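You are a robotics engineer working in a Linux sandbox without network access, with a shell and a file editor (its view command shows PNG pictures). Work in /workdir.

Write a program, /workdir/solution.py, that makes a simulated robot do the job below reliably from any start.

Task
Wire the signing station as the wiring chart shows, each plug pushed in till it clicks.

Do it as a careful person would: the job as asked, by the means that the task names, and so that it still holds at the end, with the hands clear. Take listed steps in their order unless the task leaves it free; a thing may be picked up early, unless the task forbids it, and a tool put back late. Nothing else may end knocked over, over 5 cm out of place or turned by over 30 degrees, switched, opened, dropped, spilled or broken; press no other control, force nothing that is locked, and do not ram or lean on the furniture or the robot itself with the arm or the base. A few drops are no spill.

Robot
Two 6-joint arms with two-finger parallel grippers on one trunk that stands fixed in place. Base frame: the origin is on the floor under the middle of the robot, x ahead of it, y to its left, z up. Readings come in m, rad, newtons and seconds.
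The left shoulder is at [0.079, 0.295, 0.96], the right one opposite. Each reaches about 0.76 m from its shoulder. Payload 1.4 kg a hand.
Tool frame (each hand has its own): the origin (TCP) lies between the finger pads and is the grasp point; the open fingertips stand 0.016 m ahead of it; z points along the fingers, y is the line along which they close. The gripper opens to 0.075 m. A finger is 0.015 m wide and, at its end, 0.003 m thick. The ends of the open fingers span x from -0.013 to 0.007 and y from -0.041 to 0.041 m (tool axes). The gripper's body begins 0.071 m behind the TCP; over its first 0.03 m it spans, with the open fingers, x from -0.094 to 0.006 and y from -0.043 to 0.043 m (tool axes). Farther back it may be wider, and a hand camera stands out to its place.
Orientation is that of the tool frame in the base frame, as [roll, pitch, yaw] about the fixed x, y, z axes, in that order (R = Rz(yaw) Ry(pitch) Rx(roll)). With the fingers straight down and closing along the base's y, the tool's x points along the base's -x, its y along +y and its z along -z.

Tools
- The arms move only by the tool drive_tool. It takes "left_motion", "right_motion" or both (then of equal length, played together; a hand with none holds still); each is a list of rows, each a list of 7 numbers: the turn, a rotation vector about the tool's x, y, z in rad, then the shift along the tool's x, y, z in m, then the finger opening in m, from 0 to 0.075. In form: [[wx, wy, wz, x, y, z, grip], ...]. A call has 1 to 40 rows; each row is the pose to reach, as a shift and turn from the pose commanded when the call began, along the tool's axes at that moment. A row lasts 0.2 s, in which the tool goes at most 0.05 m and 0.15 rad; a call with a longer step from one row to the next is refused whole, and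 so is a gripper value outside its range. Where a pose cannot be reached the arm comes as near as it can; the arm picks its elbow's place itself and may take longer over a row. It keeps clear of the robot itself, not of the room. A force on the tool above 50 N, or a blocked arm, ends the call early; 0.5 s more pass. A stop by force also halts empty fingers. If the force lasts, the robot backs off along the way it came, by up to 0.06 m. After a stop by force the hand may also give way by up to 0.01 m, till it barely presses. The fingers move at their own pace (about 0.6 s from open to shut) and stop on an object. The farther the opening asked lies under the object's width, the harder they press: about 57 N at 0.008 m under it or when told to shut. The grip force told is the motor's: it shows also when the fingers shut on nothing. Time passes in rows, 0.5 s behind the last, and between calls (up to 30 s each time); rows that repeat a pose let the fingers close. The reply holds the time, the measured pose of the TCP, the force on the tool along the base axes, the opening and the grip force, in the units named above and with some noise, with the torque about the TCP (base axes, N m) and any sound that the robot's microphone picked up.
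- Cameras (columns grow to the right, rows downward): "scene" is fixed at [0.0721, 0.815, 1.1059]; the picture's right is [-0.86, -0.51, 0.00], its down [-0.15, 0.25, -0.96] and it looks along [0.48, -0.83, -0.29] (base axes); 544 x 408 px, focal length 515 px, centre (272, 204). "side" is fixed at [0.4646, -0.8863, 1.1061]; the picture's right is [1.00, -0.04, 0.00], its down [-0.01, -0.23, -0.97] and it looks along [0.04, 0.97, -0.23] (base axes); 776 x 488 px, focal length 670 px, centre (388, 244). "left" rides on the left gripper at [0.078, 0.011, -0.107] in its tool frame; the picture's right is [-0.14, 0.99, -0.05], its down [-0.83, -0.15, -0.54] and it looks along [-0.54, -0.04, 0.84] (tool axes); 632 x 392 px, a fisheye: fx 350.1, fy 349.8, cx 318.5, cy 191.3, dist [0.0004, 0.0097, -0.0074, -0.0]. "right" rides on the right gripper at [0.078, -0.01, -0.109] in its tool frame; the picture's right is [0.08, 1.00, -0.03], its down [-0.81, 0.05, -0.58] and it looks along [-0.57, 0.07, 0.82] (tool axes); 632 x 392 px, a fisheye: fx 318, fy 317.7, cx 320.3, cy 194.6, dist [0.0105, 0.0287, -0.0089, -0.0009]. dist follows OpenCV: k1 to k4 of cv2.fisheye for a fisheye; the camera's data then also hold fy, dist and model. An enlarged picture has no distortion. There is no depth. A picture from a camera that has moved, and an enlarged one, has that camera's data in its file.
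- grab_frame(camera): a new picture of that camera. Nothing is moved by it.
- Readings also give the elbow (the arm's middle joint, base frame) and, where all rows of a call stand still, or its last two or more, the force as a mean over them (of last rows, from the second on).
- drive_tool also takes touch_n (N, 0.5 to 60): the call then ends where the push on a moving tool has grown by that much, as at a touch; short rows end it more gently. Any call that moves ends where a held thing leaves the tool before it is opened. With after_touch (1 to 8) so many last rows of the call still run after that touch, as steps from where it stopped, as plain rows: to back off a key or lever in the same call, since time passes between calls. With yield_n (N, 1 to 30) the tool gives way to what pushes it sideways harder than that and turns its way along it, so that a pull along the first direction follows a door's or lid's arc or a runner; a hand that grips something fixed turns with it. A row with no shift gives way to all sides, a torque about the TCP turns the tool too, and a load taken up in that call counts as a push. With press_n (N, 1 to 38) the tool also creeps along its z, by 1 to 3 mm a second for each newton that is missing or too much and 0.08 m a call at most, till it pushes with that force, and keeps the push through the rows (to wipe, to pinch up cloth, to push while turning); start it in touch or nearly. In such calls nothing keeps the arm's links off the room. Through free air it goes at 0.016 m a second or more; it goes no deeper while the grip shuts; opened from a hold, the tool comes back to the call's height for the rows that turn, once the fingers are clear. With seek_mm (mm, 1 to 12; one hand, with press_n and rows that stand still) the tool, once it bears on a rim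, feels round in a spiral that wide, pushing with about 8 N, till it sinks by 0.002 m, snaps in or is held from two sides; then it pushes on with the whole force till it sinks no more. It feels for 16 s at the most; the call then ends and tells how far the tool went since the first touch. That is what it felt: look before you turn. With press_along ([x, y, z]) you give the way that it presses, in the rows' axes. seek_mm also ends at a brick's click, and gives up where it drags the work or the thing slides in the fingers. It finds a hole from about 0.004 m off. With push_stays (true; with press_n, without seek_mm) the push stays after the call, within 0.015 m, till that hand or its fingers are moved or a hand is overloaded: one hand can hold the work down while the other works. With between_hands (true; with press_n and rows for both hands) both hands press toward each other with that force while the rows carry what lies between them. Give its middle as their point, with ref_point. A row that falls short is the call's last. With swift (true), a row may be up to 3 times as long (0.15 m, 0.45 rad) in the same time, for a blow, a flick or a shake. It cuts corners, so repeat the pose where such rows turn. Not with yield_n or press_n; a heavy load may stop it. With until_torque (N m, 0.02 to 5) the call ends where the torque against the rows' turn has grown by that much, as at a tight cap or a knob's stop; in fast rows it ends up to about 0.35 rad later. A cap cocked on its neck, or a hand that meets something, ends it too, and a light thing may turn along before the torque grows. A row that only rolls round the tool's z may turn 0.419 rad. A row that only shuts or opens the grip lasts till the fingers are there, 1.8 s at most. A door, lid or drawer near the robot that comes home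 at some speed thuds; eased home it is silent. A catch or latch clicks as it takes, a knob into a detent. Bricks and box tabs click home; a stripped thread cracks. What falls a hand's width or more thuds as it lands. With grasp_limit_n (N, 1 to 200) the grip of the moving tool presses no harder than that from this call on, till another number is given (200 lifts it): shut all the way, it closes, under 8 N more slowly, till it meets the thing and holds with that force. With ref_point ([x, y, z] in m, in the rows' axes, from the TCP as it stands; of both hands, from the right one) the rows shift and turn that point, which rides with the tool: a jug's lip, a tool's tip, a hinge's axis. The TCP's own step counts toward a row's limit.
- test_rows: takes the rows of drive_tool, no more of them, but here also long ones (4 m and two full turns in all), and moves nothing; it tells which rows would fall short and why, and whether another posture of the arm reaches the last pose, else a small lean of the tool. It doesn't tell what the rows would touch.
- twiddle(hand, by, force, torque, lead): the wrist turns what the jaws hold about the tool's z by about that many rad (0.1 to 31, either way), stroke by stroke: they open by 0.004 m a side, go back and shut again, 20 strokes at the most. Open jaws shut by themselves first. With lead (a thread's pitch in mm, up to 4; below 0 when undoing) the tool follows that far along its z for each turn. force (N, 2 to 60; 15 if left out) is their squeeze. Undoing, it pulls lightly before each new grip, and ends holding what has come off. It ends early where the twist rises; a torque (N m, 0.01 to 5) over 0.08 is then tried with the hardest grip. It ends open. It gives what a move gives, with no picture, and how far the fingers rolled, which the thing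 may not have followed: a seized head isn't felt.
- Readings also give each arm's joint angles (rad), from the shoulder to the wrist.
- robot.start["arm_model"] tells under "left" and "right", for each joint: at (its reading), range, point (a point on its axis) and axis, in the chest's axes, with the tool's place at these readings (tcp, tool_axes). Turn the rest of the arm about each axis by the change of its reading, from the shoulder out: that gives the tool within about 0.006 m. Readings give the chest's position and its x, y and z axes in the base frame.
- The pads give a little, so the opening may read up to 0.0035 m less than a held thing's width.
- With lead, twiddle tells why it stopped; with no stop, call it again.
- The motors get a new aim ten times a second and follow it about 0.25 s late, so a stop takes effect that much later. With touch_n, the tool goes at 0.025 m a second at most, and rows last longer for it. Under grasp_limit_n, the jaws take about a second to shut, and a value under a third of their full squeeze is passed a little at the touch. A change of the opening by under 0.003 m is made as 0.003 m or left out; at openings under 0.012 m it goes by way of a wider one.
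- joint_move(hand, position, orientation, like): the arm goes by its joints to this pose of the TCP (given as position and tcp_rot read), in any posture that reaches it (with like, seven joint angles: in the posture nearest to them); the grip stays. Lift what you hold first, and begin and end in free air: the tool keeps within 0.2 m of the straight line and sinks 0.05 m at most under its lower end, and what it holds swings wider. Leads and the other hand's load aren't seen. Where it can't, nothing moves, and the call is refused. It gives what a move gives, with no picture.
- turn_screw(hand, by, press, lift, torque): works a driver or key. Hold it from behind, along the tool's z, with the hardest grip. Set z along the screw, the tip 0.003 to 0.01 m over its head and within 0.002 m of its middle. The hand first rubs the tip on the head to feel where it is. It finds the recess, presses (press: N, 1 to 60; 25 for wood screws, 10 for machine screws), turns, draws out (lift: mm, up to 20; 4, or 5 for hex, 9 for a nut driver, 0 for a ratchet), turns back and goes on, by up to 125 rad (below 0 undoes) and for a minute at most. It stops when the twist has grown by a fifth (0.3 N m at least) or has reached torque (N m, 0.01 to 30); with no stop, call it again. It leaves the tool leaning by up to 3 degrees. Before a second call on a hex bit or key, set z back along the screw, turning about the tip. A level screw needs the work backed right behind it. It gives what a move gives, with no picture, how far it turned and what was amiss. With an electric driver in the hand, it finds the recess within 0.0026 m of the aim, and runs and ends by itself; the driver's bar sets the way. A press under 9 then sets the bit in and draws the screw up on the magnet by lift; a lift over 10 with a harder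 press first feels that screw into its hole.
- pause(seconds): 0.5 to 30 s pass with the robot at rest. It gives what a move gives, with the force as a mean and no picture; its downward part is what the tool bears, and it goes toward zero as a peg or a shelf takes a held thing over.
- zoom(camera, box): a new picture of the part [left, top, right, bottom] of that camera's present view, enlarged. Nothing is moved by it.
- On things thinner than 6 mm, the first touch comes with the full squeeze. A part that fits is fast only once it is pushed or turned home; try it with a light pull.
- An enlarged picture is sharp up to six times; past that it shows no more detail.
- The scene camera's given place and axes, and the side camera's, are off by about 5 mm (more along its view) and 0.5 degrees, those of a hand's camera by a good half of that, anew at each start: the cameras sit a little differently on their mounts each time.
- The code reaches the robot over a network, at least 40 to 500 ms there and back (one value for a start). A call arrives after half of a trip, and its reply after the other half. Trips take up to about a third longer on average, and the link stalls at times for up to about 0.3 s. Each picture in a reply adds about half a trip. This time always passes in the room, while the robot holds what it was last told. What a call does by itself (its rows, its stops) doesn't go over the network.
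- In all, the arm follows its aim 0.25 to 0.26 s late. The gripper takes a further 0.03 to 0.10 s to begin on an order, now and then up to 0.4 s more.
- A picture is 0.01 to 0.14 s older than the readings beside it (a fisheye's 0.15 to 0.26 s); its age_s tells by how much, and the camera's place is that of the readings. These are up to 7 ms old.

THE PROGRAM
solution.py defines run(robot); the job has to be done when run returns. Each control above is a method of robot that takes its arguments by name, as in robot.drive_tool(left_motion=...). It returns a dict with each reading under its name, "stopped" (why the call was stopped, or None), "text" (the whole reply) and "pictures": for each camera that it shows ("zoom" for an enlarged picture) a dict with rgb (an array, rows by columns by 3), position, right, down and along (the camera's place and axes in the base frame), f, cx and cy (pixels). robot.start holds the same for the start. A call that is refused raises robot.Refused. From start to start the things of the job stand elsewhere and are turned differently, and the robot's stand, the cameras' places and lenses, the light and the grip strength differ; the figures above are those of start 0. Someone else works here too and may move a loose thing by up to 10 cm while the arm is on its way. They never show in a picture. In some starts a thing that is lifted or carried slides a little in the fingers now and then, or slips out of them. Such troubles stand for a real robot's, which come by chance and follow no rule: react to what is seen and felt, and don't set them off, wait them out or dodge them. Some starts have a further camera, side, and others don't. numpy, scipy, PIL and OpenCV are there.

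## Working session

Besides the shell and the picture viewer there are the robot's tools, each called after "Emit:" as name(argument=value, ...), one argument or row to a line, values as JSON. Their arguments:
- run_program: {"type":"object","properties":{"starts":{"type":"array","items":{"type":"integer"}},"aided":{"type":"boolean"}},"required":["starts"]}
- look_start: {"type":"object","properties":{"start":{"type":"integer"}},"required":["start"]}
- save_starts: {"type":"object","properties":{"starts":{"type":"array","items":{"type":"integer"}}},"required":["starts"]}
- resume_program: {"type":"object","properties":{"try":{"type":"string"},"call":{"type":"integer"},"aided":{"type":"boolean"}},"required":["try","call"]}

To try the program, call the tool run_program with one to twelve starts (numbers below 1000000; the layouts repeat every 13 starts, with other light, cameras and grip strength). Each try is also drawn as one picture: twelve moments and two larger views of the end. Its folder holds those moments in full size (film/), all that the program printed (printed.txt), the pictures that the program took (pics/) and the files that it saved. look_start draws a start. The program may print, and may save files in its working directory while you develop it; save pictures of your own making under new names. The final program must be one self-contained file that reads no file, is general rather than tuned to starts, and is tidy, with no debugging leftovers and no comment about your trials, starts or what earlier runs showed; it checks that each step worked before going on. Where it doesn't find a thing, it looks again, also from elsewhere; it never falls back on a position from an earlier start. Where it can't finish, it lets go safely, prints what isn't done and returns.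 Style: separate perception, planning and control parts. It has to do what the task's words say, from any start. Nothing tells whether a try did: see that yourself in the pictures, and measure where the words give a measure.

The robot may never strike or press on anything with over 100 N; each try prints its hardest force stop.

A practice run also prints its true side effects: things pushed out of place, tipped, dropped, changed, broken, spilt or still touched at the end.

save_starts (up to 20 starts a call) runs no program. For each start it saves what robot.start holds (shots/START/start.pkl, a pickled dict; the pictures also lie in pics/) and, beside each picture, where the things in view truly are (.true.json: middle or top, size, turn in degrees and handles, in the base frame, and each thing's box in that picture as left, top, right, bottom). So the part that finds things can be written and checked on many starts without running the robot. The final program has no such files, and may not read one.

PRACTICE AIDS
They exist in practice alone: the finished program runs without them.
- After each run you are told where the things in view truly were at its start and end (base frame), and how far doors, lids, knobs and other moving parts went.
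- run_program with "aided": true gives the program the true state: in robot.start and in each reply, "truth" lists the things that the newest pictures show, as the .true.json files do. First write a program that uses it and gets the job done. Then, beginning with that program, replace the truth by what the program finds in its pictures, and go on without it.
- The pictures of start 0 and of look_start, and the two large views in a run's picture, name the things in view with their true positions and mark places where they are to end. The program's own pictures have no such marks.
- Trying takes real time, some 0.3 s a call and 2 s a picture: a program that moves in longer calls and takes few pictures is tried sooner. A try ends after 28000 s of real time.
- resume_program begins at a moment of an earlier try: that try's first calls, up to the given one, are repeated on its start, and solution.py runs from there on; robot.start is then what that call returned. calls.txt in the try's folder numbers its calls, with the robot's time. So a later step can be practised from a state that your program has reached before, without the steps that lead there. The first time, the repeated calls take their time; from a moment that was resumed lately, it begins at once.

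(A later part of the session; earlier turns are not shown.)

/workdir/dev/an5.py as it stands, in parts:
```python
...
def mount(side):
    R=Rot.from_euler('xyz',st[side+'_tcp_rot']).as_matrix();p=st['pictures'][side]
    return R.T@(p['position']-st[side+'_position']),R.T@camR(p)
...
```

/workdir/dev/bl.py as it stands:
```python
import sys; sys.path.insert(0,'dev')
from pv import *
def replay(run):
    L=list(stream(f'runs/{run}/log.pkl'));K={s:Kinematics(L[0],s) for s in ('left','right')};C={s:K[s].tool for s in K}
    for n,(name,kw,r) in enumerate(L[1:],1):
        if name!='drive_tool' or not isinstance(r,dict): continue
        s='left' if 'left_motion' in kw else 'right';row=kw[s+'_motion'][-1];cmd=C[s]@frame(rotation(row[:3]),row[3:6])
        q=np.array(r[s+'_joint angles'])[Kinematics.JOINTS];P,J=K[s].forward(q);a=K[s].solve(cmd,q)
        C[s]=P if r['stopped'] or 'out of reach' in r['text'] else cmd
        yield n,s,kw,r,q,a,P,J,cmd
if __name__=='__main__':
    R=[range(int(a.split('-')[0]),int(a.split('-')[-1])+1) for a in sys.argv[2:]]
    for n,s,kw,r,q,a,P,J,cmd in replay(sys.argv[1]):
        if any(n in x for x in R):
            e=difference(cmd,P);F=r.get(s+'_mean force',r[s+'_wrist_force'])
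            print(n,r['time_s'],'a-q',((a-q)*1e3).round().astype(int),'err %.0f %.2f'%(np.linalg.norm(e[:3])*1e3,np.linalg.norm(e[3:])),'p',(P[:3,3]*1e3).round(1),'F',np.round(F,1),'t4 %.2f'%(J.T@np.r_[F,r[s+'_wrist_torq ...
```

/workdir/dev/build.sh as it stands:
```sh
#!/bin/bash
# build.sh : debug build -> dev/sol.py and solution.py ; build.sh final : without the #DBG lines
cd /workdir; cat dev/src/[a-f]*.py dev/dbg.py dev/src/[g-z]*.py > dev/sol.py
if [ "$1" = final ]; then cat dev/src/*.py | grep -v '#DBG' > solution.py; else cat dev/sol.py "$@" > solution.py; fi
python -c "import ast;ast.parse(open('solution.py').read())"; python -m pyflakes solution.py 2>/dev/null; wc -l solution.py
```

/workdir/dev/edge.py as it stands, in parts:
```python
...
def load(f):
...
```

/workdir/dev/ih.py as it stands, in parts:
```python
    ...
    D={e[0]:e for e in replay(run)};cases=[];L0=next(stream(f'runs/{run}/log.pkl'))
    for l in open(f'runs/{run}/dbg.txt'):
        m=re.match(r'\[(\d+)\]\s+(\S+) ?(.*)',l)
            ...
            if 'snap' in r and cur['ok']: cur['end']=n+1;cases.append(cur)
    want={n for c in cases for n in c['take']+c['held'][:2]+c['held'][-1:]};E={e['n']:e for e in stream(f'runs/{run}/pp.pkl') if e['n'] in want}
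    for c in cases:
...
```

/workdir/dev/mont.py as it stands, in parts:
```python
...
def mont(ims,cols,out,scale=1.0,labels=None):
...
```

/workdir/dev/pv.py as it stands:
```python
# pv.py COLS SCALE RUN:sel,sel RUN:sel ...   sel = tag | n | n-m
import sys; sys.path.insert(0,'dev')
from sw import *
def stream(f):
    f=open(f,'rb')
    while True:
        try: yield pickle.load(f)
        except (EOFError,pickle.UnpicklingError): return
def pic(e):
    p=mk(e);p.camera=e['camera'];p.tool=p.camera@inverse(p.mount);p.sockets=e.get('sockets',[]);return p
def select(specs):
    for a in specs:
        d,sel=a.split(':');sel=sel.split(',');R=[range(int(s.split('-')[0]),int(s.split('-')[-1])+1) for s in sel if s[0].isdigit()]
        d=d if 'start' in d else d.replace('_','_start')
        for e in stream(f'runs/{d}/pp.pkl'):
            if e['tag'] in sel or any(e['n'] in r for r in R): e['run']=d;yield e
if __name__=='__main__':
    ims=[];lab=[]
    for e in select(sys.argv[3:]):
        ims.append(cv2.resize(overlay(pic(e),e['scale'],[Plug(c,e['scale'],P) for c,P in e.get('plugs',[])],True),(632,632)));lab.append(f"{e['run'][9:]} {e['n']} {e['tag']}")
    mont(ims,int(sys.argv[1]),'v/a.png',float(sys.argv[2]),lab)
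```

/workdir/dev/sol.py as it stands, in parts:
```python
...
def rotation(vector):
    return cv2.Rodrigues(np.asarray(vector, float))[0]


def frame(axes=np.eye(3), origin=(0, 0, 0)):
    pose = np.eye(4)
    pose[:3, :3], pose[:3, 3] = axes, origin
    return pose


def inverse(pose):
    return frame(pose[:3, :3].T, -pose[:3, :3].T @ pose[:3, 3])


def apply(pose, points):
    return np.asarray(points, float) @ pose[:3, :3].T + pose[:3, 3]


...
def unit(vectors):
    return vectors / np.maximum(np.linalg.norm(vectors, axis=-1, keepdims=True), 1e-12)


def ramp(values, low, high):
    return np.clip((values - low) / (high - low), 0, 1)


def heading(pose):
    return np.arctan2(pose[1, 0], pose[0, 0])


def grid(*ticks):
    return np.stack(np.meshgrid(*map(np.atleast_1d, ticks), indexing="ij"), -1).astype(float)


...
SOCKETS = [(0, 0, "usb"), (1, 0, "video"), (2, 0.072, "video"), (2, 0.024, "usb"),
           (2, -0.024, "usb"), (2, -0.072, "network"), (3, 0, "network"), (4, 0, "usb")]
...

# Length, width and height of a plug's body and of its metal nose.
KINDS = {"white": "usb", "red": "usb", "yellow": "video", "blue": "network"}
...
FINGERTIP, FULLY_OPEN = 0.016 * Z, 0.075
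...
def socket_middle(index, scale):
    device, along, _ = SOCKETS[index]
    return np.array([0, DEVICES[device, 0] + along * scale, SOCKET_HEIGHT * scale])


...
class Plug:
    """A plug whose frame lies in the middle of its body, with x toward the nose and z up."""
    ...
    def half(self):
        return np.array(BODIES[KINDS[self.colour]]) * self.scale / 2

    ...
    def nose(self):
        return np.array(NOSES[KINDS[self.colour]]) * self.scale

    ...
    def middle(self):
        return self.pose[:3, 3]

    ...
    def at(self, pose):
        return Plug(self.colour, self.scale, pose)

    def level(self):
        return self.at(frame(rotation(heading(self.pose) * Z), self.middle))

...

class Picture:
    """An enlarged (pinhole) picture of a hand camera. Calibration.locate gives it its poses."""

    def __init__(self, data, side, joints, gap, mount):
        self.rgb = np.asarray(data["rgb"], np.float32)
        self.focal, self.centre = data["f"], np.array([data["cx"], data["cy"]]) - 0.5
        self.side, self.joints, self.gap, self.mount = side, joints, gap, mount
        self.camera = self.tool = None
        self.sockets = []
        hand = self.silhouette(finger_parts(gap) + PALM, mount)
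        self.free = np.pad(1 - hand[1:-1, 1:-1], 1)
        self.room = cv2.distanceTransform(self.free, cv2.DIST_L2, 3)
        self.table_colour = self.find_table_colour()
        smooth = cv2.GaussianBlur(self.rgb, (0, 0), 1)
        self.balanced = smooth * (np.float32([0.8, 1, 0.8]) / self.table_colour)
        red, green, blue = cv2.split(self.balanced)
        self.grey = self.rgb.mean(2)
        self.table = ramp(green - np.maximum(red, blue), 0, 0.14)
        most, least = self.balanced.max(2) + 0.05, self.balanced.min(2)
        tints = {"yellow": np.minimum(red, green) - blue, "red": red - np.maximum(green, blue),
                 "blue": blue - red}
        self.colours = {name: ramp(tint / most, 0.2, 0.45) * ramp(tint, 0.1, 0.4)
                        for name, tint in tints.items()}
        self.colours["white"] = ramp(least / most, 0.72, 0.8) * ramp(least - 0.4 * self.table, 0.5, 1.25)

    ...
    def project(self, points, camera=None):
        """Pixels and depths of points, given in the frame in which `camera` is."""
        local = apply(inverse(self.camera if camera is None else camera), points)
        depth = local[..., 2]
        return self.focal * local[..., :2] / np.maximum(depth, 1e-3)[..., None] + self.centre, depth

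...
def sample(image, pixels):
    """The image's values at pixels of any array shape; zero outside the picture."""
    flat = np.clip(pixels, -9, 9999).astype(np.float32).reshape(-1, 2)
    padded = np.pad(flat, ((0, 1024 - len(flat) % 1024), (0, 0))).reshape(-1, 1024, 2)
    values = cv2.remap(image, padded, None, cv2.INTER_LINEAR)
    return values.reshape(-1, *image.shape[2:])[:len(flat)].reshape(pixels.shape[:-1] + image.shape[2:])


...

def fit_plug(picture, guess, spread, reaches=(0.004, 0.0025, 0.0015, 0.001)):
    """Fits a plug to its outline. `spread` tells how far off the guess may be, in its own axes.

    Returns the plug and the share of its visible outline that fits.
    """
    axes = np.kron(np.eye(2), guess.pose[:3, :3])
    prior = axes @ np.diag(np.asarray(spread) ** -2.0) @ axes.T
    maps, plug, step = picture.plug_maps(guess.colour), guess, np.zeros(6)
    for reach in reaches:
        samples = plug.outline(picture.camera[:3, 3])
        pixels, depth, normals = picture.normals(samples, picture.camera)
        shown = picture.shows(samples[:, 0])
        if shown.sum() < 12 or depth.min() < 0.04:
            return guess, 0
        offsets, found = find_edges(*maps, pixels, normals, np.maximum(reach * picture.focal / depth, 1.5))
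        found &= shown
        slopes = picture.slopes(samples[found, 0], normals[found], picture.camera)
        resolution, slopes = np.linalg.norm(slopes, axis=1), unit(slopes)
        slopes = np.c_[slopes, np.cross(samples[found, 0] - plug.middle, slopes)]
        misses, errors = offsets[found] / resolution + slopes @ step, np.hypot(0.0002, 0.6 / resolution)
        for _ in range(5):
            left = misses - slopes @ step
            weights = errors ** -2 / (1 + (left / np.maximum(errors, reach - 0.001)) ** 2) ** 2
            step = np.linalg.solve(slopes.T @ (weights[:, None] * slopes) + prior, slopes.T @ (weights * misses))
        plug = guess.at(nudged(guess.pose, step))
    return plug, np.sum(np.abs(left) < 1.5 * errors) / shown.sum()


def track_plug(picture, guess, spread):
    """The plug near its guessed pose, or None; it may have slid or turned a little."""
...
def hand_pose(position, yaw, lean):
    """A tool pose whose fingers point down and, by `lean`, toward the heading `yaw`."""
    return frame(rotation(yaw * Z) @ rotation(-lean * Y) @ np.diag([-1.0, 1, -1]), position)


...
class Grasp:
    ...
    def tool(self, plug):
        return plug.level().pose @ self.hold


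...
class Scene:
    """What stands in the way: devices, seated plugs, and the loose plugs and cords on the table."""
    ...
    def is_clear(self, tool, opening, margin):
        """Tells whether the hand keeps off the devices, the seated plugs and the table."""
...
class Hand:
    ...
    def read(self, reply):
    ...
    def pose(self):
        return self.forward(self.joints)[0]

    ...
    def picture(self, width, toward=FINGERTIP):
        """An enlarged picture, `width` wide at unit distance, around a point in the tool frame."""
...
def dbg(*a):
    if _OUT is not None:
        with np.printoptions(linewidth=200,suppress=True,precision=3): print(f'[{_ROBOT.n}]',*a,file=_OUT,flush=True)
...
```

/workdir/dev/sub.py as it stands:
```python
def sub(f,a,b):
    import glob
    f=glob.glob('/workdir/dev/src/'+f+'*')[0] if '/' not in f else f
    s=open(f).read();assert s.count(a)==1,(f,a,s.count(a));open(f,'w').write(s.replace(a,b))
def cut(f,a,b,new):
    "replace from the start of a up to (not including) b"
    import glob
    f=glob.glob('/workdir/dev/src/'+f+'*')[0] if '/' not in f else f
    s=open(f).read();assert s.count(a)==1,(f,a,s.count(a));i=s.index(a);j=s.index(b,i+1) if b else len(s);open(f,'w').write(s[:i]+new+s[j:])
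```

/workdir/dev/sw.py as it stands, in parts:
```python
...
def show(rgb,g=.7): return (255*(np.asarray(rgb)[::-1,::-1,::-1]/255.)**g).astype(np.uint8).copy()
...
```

```bash
cd /workdir
export OMP_NUM_THREADS=1 OPENBLAS_NUM_THREADS=1; cat > dev/ih2.py <<'E'
import sys; sys.path.insert(0,'dev')
from bl import *
# per seated plug: pictures from survey to last line-up, and kinematic travel to the seat
OUT=[]
for run in sys.argv[1:]:
    D={e[0]:e for e in replay(run)};E=list(stream(f'runs/{run}/pp.pkl'));T=open(f'runs/{run}/dbg.txt').read().split('\n')
    starts=[int(l[1:l.index(']')]) for l in T if ' PUSH 1 ' in l]
    for n in [int(l[1:l.index(']')]) for l in T if 'PUSH' in l and 'snap' in l]:
        n0=max(s for s in starts if s<n);a=max(e['n'] for e in E if e['tag']=='survey' and e['n']<n0);S=[e for e in E if a<e['n']<n0]
        e=S[-1];p=pic(e);g=Plug(e['plugs'][0][0],e['scale'],inverse(p.tool)@e['plugs'][0][1]);R=rotation(e['state'][3]*Z)
        tr=(apply(D[n+1][6],g.tip)-apply(D[max(i for i in D if i<n0)][6],g.tip))@R
        OUT.append((run,n,sum(a<s<n for s in starts),S,tr))
pickle.dump(OUT,open('/tmp/ih2.pkl','wb'))
E
python dev/ih2.py 012_start0 012_start12 012_start3 012_start7; cat > dev/ih3.py <<'E'
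import sys; sys.path.insert(0,'dev')
from pv import *
A=[]
for run,n,tries,S,tr in sorted(pickle.load(open('/tmp/ih2.pkl','rb')),key=lambda o:o[3][0]['plugs'][0][0]):
    c=S[0]['plugs'][0][0];T=[e for e in S if e['tag']=='take'];H=[e for e in S if e['tag']=='held'];H=H[:3]+H[3:][-3:];PH=[pic(e) for e in H];s=H[-1]['scale'];p=pic(T[-1]);row=[]
    P=T[-1]['plugs'][0][1];g=Plug(c,s,P).level();g.pose[2,3]=g.half[2]
    for _ in range(2): g=track_plug(p,g,(.003,.003,.00001,.03,.03,.05)) or g
    f=g
    for _ in range(3): f=track_plug(p,f,(.003,.003,.003,.03,.03,.05)) or f
    for g0,sp in ((f,(.003,.001,.003,.03,.08,.03)),(f,(.0002,.001,.0003,.01,.08,.01)),(g,(.0002,.001,.0003,.01,.08,.01))):
        a=inverse(p.tool)@g0.pose;a[1,3]=0;h=a
        for q in PH:
            z=h.copy()
            if sp[0]<.001: los=unit(h[:3,3]-q.mount[:3,3]);z[:3,3]+=los*(los@(a[:3,3]-h[:3,3]))
            r=track_plug(q,g.at(q.tool@z),sp)
            if r: h=inverse(q.tool)@r.pose
        t=g.at(q.tool@h).tip;m=min((socket_middle(k,s) for k in range(8)),key=lambda m:abs(m[1]-t[1]));row+=list(((t-m+tr-g.nose[0]*X)*1e3)[[0,2]])
    A.append(row);print(run[9:].rjust(2),str(n).rjust(4),c[0],tries,'s%.3f'%s,'ztab %4.1f'%((f.middle[2]-f.half[2])*1e3),'trz %4.1f'%(tr[2]*1e3),' '.join('%5.1f'%x for x in row))
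print(np.mean(A,0),np.std(A,0))
E
python dev/ih3.py
```

```text
 0  224 b 1 s1.010 ztab -0.8 trz  1.4  -0.4   1.4   1.1   1.1  -0.1   1.3
 0  264 b 1 s1.010 ztab  0.3 trz  2.9  -0.3   2.0   2.4   1.3   2.9   1.2
12   57 b 2 s0.980 ztab -1.1 trz  1.7  -0.1   1.6   0.4   1.4  -1.4   1.8
12  193 b 4 s0.980 ztab -0.2 trz  2.8  -0.7   2.1  -0.0   1.9  -0.4   1.8
 3   52 b 1 s1.039 ztab  1.0 trz  0.1  -0.9   0.1  -0.3  -0.1   1.4  -0.4
 3   90 b 1 s1.039 ztab  0.2 trz  1.6   0.6   1.3   0.6   1.2   1.1   1.2
 7  166 b 1 s0.998 ztab  0.9 trz  2.1  -1.3   1.6  -0.7   1.5   1.0   1.1
 7  206 b 1 s0.998 ztab  0.6 trz  0.7   1.1  -0.4  -0.2  -0.1   0.7  -0.3
 0  448 r 1 s1.009 ztab  0.6 trz  2.9  -1.7   0.4  -0.8   0.1   0.1  -0.2
 0  487 r 1 s1.009 ztab -0.2 trz  2.5   0.7   0.6   1.3   0.3   1.1   0.4
12  656 r 1 s0.980 ztab  0.2 trz  1.3  -2.3   0.6  -0.3  -0.0   0.2  -0.2
12  694 r 1 s0.980 ztab  0.5 trz  0.8   1.0  -0.1   1.3  -0.2   2.2  -0.5
 3  291 r 1 s1.039 ztab  0.1 trz  3.0   0.6   1.9   1.1   1.7   1.3   1.7
 3  566 r 2 s1.039 ztab  0.1 trz  0.8  -1.9  -1.2  -0.1  -1.9   0.2  -2.0
 7  618 r 5 s0.998 ztab -1.2 trz  1.9   2.6   1.6   2.3   0.4   0.2   0.8
 7 1109 r 1 s0.998 ztab -0.0 trz  2.2  -1.8   1.6  -0.2   1.1  -0.2   1.1
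 0  556 w 1 s1.009 ztab  3.1 trz  1.7  -1.2   1.3  -1.4   1.4   3.9   0.0
12  588 w 1 s0.980 ztab  1.3 trz  1.3  -0.2   1.8  -0.6   1.9   1.6   1.3
12  620 w 1 s0.980 ztab  1.2 trz  0.8   0.1   1.1  -0.7   1.4   1.5   0.7
 3  505 w 1 s1.039 ztab  1.8 trz  1.5  -1.7   1.8  -1.3   1.6   1.8   0.7
 7 1046 w 2 s0.998 ztab  1.6 trz  1.2  -1.8   1.7  -0.8   1.4   1.9   0.8
 0  763 y 1 s1.009 ztab  0.4 trz  1.8  -0.5   0.8   0.1   0.6   0.7   0.4
 0  805 y 1 s1.009 ztab -0.2 trz  2.3   0.3   0.9   1.0   0.6   0.6   0.8
12  233 y 1 s0.980 ztab -0.8 trz  1.2   0.6  -0.5   0.7  -0.5  -0.6  -0.1
12  270 y 1 s0.980 ztab -0.1 trz  1.2   0.9   0.5   1.1   0.5   0.9   0.6
 3  211 y 4 s1.040 ztab -0.7 trz  1.4  -0.0  -0.3   1.3  -0.7   0.2  -0.4
 3  249 y 1 s1.039 ztab  0.0 trz  1.7  -0.3   0.4   0.8   0.1   0.8   0.1
 7  238 y 1 s0.998 ztab -0.0 trz  1.1  -0.6   0.3   0.1   0.1   0.0   0.1
 7  471 y 2 s0.998 ztab -0.2 trz  1.8  -0.1   1.4   0.4   1.2   0.1   1.3
[-0.316  0.897  0.307  0.672  0.816  0.527] [1.092 0.848 0.957 0.884 1.064 0.827]
```

```bash
cd /workdir && export OMP_NUM_THREADS=1 OPENBLAS_NUM_THREADS=1; python - <<'E'
import sys; sys.path.insert(0,'dev')
from pv import *
mont([show(e['data']['rgb'],.8) for e in select(['012_0:chart','012_3:chart','012_7:chart','012_12:chart'])],2,'v/a.png',1)
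import glob
for s in range(13):
    for f in glob.glob(f'shots/{s}/pics/*.true.json'):
        t=[t for t in json.load(open(f))['things'] if 'chart' in t['name']]
        if t: print(s,{k:v for k,v in t[0].items() if k not in('name','box')});break
E
cat dev/lay.py
```

```text
9 {'centre': [0.729, -0.175, 0.908], 'size': [0.428, 0.199, 0.332], 'yaw': -98.0, 'tilt': 0, 'foot_top_z': [0.742, 1.073]}
11 {'centre': [0.715, 0.211, 0.893], 'size': [0.415, 0.193, 0.322], 'yaw': -74.0, 'tilt': 0, 'foot_top_z': [0.732, 1.054]}
import sys; sys.path.insert(0,'dev')
from sw import *
import glob
ims=[];lab=[]
col=dict(white=(255,255,255),red=(0,0,255),blue=(255,100,0),yellow=(0,220,255))
for s in map(int,sys.argv[1:]):
    o={}
    for f in glob.glob(f'shots/{s}/pics/*.true.json'):
        for t in json.load(open(f))['things']: o[t['name'],tuple(t.get('centre',t.get('top',[])))]=t
    im=np.full((200,480,3),60,np.uint8);m=lambda p:(np.c_[240-np.atleast_2d(p)[:,1]*500,(.6-np.atleast_2d(p)[:,0])*500]*8).astype(np.int32)
    for t in o.values():
        c=col.get(t['name'].split()[0],(150,150,150))
        if t['name'].endswith('plug'):
            R=rotation(np.radians(t['yaw']+90)*Z);w=t['size'][0]/2;L=t['size'][2]/2
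            P=np.array([(-L,.003,0),(-L+.012,.003,0),(-L+.012,w,0),(-L+.042,w,0),(-L+.042,.006,0),(L,.006,0)]);P=np.r_[P,P[::-1]*(1,-1,1)]@R.T+t['centre']
            cv2.fillPoly(im,[m(P)],c,cv2.LINE_AA,3)
        elif 'corners' in t: 
            for u in m(t['corners']): cv2.circle(im,tuple(u),12,c,-1,cv2.LINE_AA,3)
    ims.append(im);lab.append(str(s))
    print(s,sorted({t['name'] for t in o.values() if not t['name'].endswith(('plug','lead'))}),[(t['name'][0],t['tilt'],round(1e3*(t['foot_top_z'][1]-t['foot_top_z'][0]-t['size'][1]))) for t in o.values() if t['name'].endswith('plug') and (t['tilt']!=90 or abs(t['foot_top_z'][1]-t['foot_top_z'][0]-t['size'][1])>.0015)])
mont(ims,4,'v/a.png',1,lab)
```

View /workdir/v/a.png

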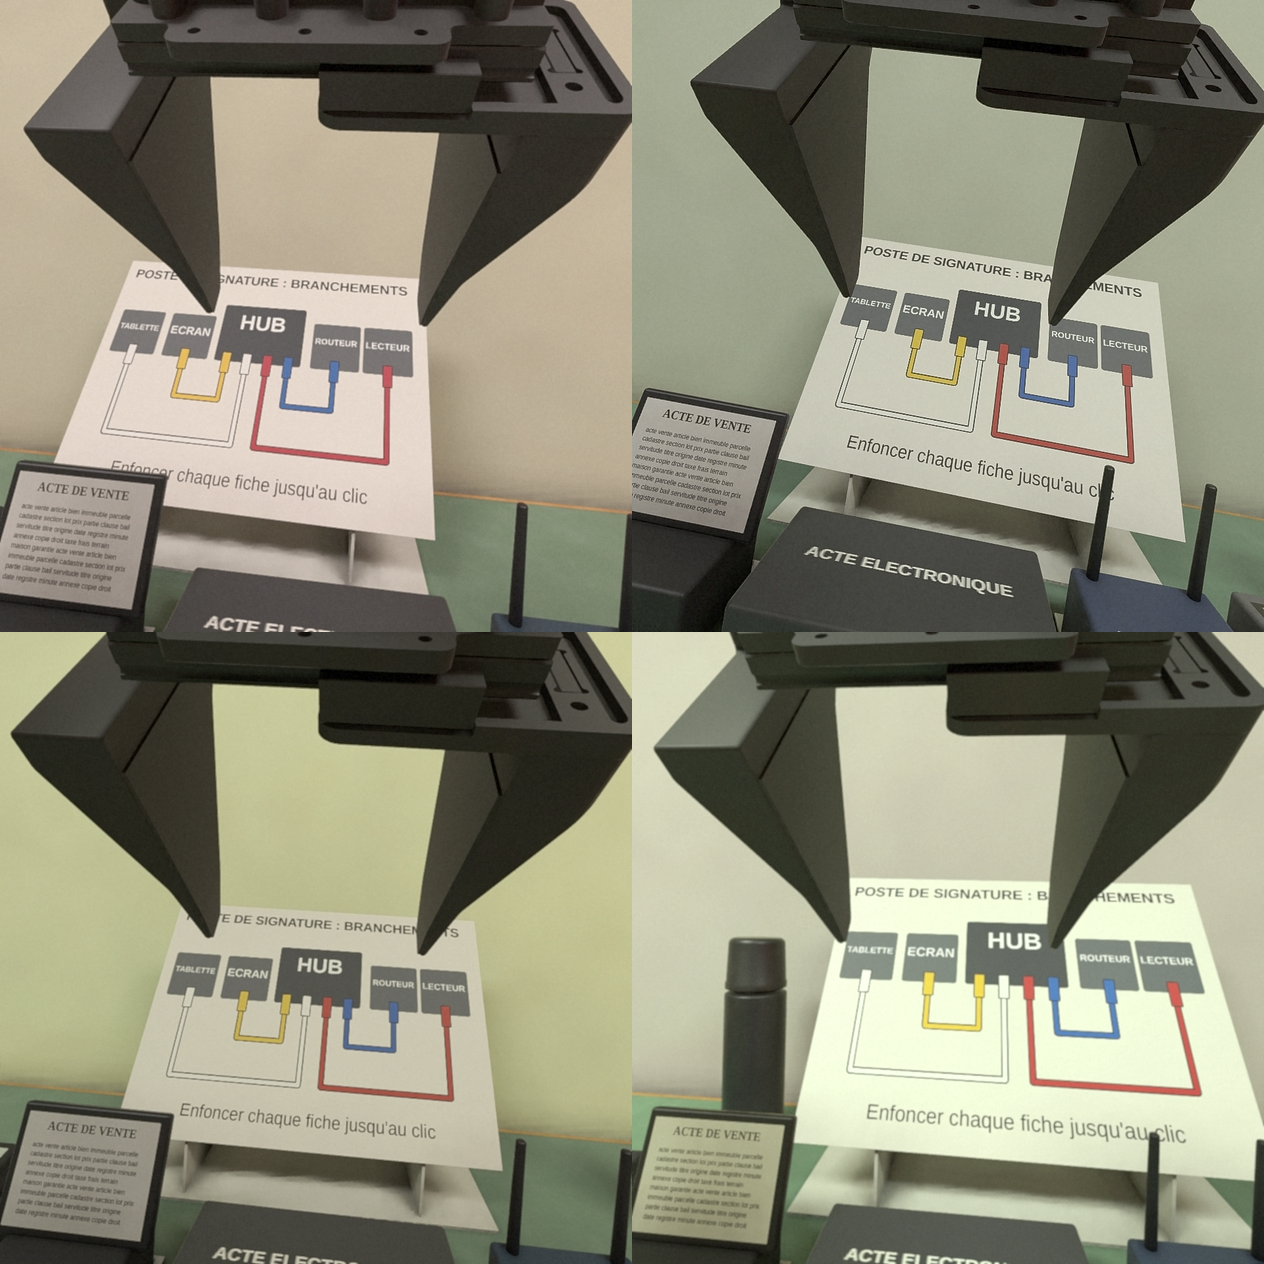

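```bash
cd /workdir && export OMP_NUM_THREADS=1 OPENBLAS_NUM_THREADS=1; cp -r dev/src dev/src_020; python - <<'E'
import sys; sys.path.insert(0,'dev')
from sub import *
sub('c_','''class Picture:''','''def tints(rgb):
    """How strongly each pixel leans toward each of the leads' bright colours."""
    red, green, blue = np.moveaxis(rgb, -1, 0)
    return {"yellow": np.minimum(red, green) - blue, "red": red - np.maximum(green, blue), "blue": blue - red}


class Picture:''')
cut('c_','        tints = {"yellow"','        self.colours["white"]','''        self.colours = {name: ramp(tint / most, 0.2, 0.45) * ramp(tint, 0.1, 0.4)
                        for name, tint in tints(self.balanced).items()}
''')
sub('b_','''# Length, width and height of a plug''','''# The chart leans back behind the hub.
CHART = frame(rotation(0.35 * Y), (0.22, 0, 0.17))

# Length, width and height of a plug''')
sub('d_','''def fit_plug(''','''def find_lead_ends(marked):
    """The upper ends (across, up) of the largest U among the marked cells, or no ends."""
    labels, _ = ndimage.label(marked)
    for label in np.argsort(-np.bincount(labels.ravel())[1:])[:5] + 1:
        cells = np.argwhere(labels == label)
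        low, size = cells.min(0), np.ptp(cells, axis=0)
        thirds = [cells[(3 * (cells[:, 0] - low[0]) // (size[0] + 1)) == k] for k in range(3)]
        if size.min() > 15 and thirds[1][:, 1].max() < low[1] + size[1] / 2:
            return [side[side[:, 1] > side[:, 1].max() - 8].mean(0) for side in thirds[::2]]
    return []


def read_wiring(picture):
    """The colour of the lead that the chart gives each socket, or None.

    The chart draws the sockets to scale; the two that no bright lead ends in take the white one.
    """
    board = apply(CHART, grid(0, np.arange(-0.3, 0.3, 0.002), np.arange(-0.14, 0.16, 0.002))[0])
    sheet = sample(cv2.GaussianBlur(picture.rgb, (0, 0), 0.8), picture.project(board)[0])
    sheet /= np.median(sheet[100:200, 30:90], (0, 1)) + 1
    inked = tints(sheet)
    strongest = np.max(list(inked.values()), 0)
    drawn = cv2.morphologyEx(strongest, cv2.MORPH_TOPHAT, np.ones((15, 15))) > 0.15
    ends = [(end, colour) for colour, tint in inked.items() for end in find_lead_ends(drawn & (tint == strongest))]
    if len(ends) != 6:
        return None
    places, colours = zip(*sorted(ends, key=lambda end: -end[0][0]))
    readings = []
    for sockets in itertools.combinations(range(len(SOCKETS)), 6):
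        along = np.array([socket_middle(k, 1)[1] for k in sockets])
        slope, offset = np.polyfit(along, places, 1)
        wiring = [dict(zip(sockets, colours)).get(k, "white") for k in range(len(SOCKETS))]
        readings.append((np.abs(np.outer(along, slope) + offset - places).max() / slope[0], wiring))
    miss, wiring = min(readings)
    dbg("CHART", round(miss, 4), round(sorted(readings)[1][0], 4), wiring)  #DBG
    fitting = all(KINDS[colour] == kind for colour, (_, _, kind) in zip(wiring, SOCKETS))
    return wiring if fitting and miss < 0.02 else None


def fit_plug(''')
E
dev/build.sh; python - <<'E'
import sys; sys.path.insert(0,'dev')
from pv import *
import sol
sol.dbg=print
for e in select(['012_0:chart','012_3:chart','012_7:chart','012_12:chart']): read_wiring(pic(e))
seen=set()
for e in select(['012_0:survey','012_3:survey','012_7:survey','012_12:survey']):
    s=e['scale'];L=[Plug(c,s,P) for c,P in e['plugs']];S=[Plug(c,s,P) for c,P in e['seated'].values()];sc=None
    for g in L:
        key=(e['run'],g.colour,*(g.middle[:2]*25).round())
        if key in seen or g.middle[0]<-.075: continue
        seen.add(key);sc=sc or Scene(s,[],L,{})
        def m(al,le,op):
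            T=g.level().pose@hand_pose((al,0,.0028-g.half[2]),0,le)@frame(origin=-FINGERTIP)
            return max([x for x in range(-12,13,2) if sc.is_clear(T,2*g.half[1]+op,x/1e3)],default=-99)
        print(e['run'],e['n'],g.colour,g.middle[:2],round(heading(g.pose),2),[m(-.004,.45,.016),m(-.007,.36,.016),m(-.007,.36,.008),m(-.007,.55,.008),m(-.007,.7,.008)])
E
```

```text
1434 solution.py
CHART 0.0033 0.0197 ['white', 'yellow', 'yellow', 'white', 'red', 'blue', 'blue', 'red']
CHART 0.0035 0.0203 ['white', 'yellow', 'yellow', 'white', 'red', 'blue', 'blue', 'red']
CHART 0.0028 0.019 ['white', 'yellow', 'yellow', 'white', 'red', 'blue', 'blue', 'red']
CHART 0.0028 0.0196 ['white', 'yellow', 'yellow', 'white', 'red', 'blue', 'blue', 'red']
012_start0 183 blue [-0.064 -0.193] 0.06 [12, 12, 12, 12, 4]
012_start0 186 yellow [-0.052  0.213] -0.36 [12, 12, 12, 12, 4]
012_start0 738 yellow [-0.066  0.189] -0.01 [12, 12, 12, 12, 4]
012_start0 769 yellow [-0.075  0.06 ] -0.47 [12, 12, 12, 12, 4]
012_start3 19 red [-0.019 -0.01 ] -1.03 [-12, -12, -10, -6, -2]
012_start3 19 blue [-0.068 -0.131] -0.51 [12, 12, 12, 12, 4]
012_start3 19 blue [-0.069 -0.185] 0.2 [12, 12, 12, 12, 4]
012_start3 59 red [-0.021 -0.012] -0.96 [-10, -12, -8, -4, 2]
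012_start3 59 blue [-0.057 -0.19 ] -0.22 [12, 12, 12, 12, 4]
012_start3 217 yellow [-0.046  0.106] 0.18 [12, 12, 12, 12, 4]
012_start3 326 red [-0.074 -0.01 ] -0.86 [12, 12, 12, 12, 4]
012_start7 18 yellow [-0.059  0.197] -0.4 [12, 12, 12, 12, 4]
012_start7 212 white [-0.015  0.281] -1.17 [-99, -99, -12, -8, -12]
012_start7 1066 red [-0.074 -0.021] -0.06 [12, 12, 12, 12, 4]
012_start7 1115 white [-0.02   0.278] -0.83 [-8, -10, -8, -2, 4]
012_start12 63 blue [-0.05  -0.191] -0.46 [12, 12, 12, 12, 4]
012_start12 239 yellow [-0.066  0.08 ] -0.18 [12, 12, 12, 12, 4]
```

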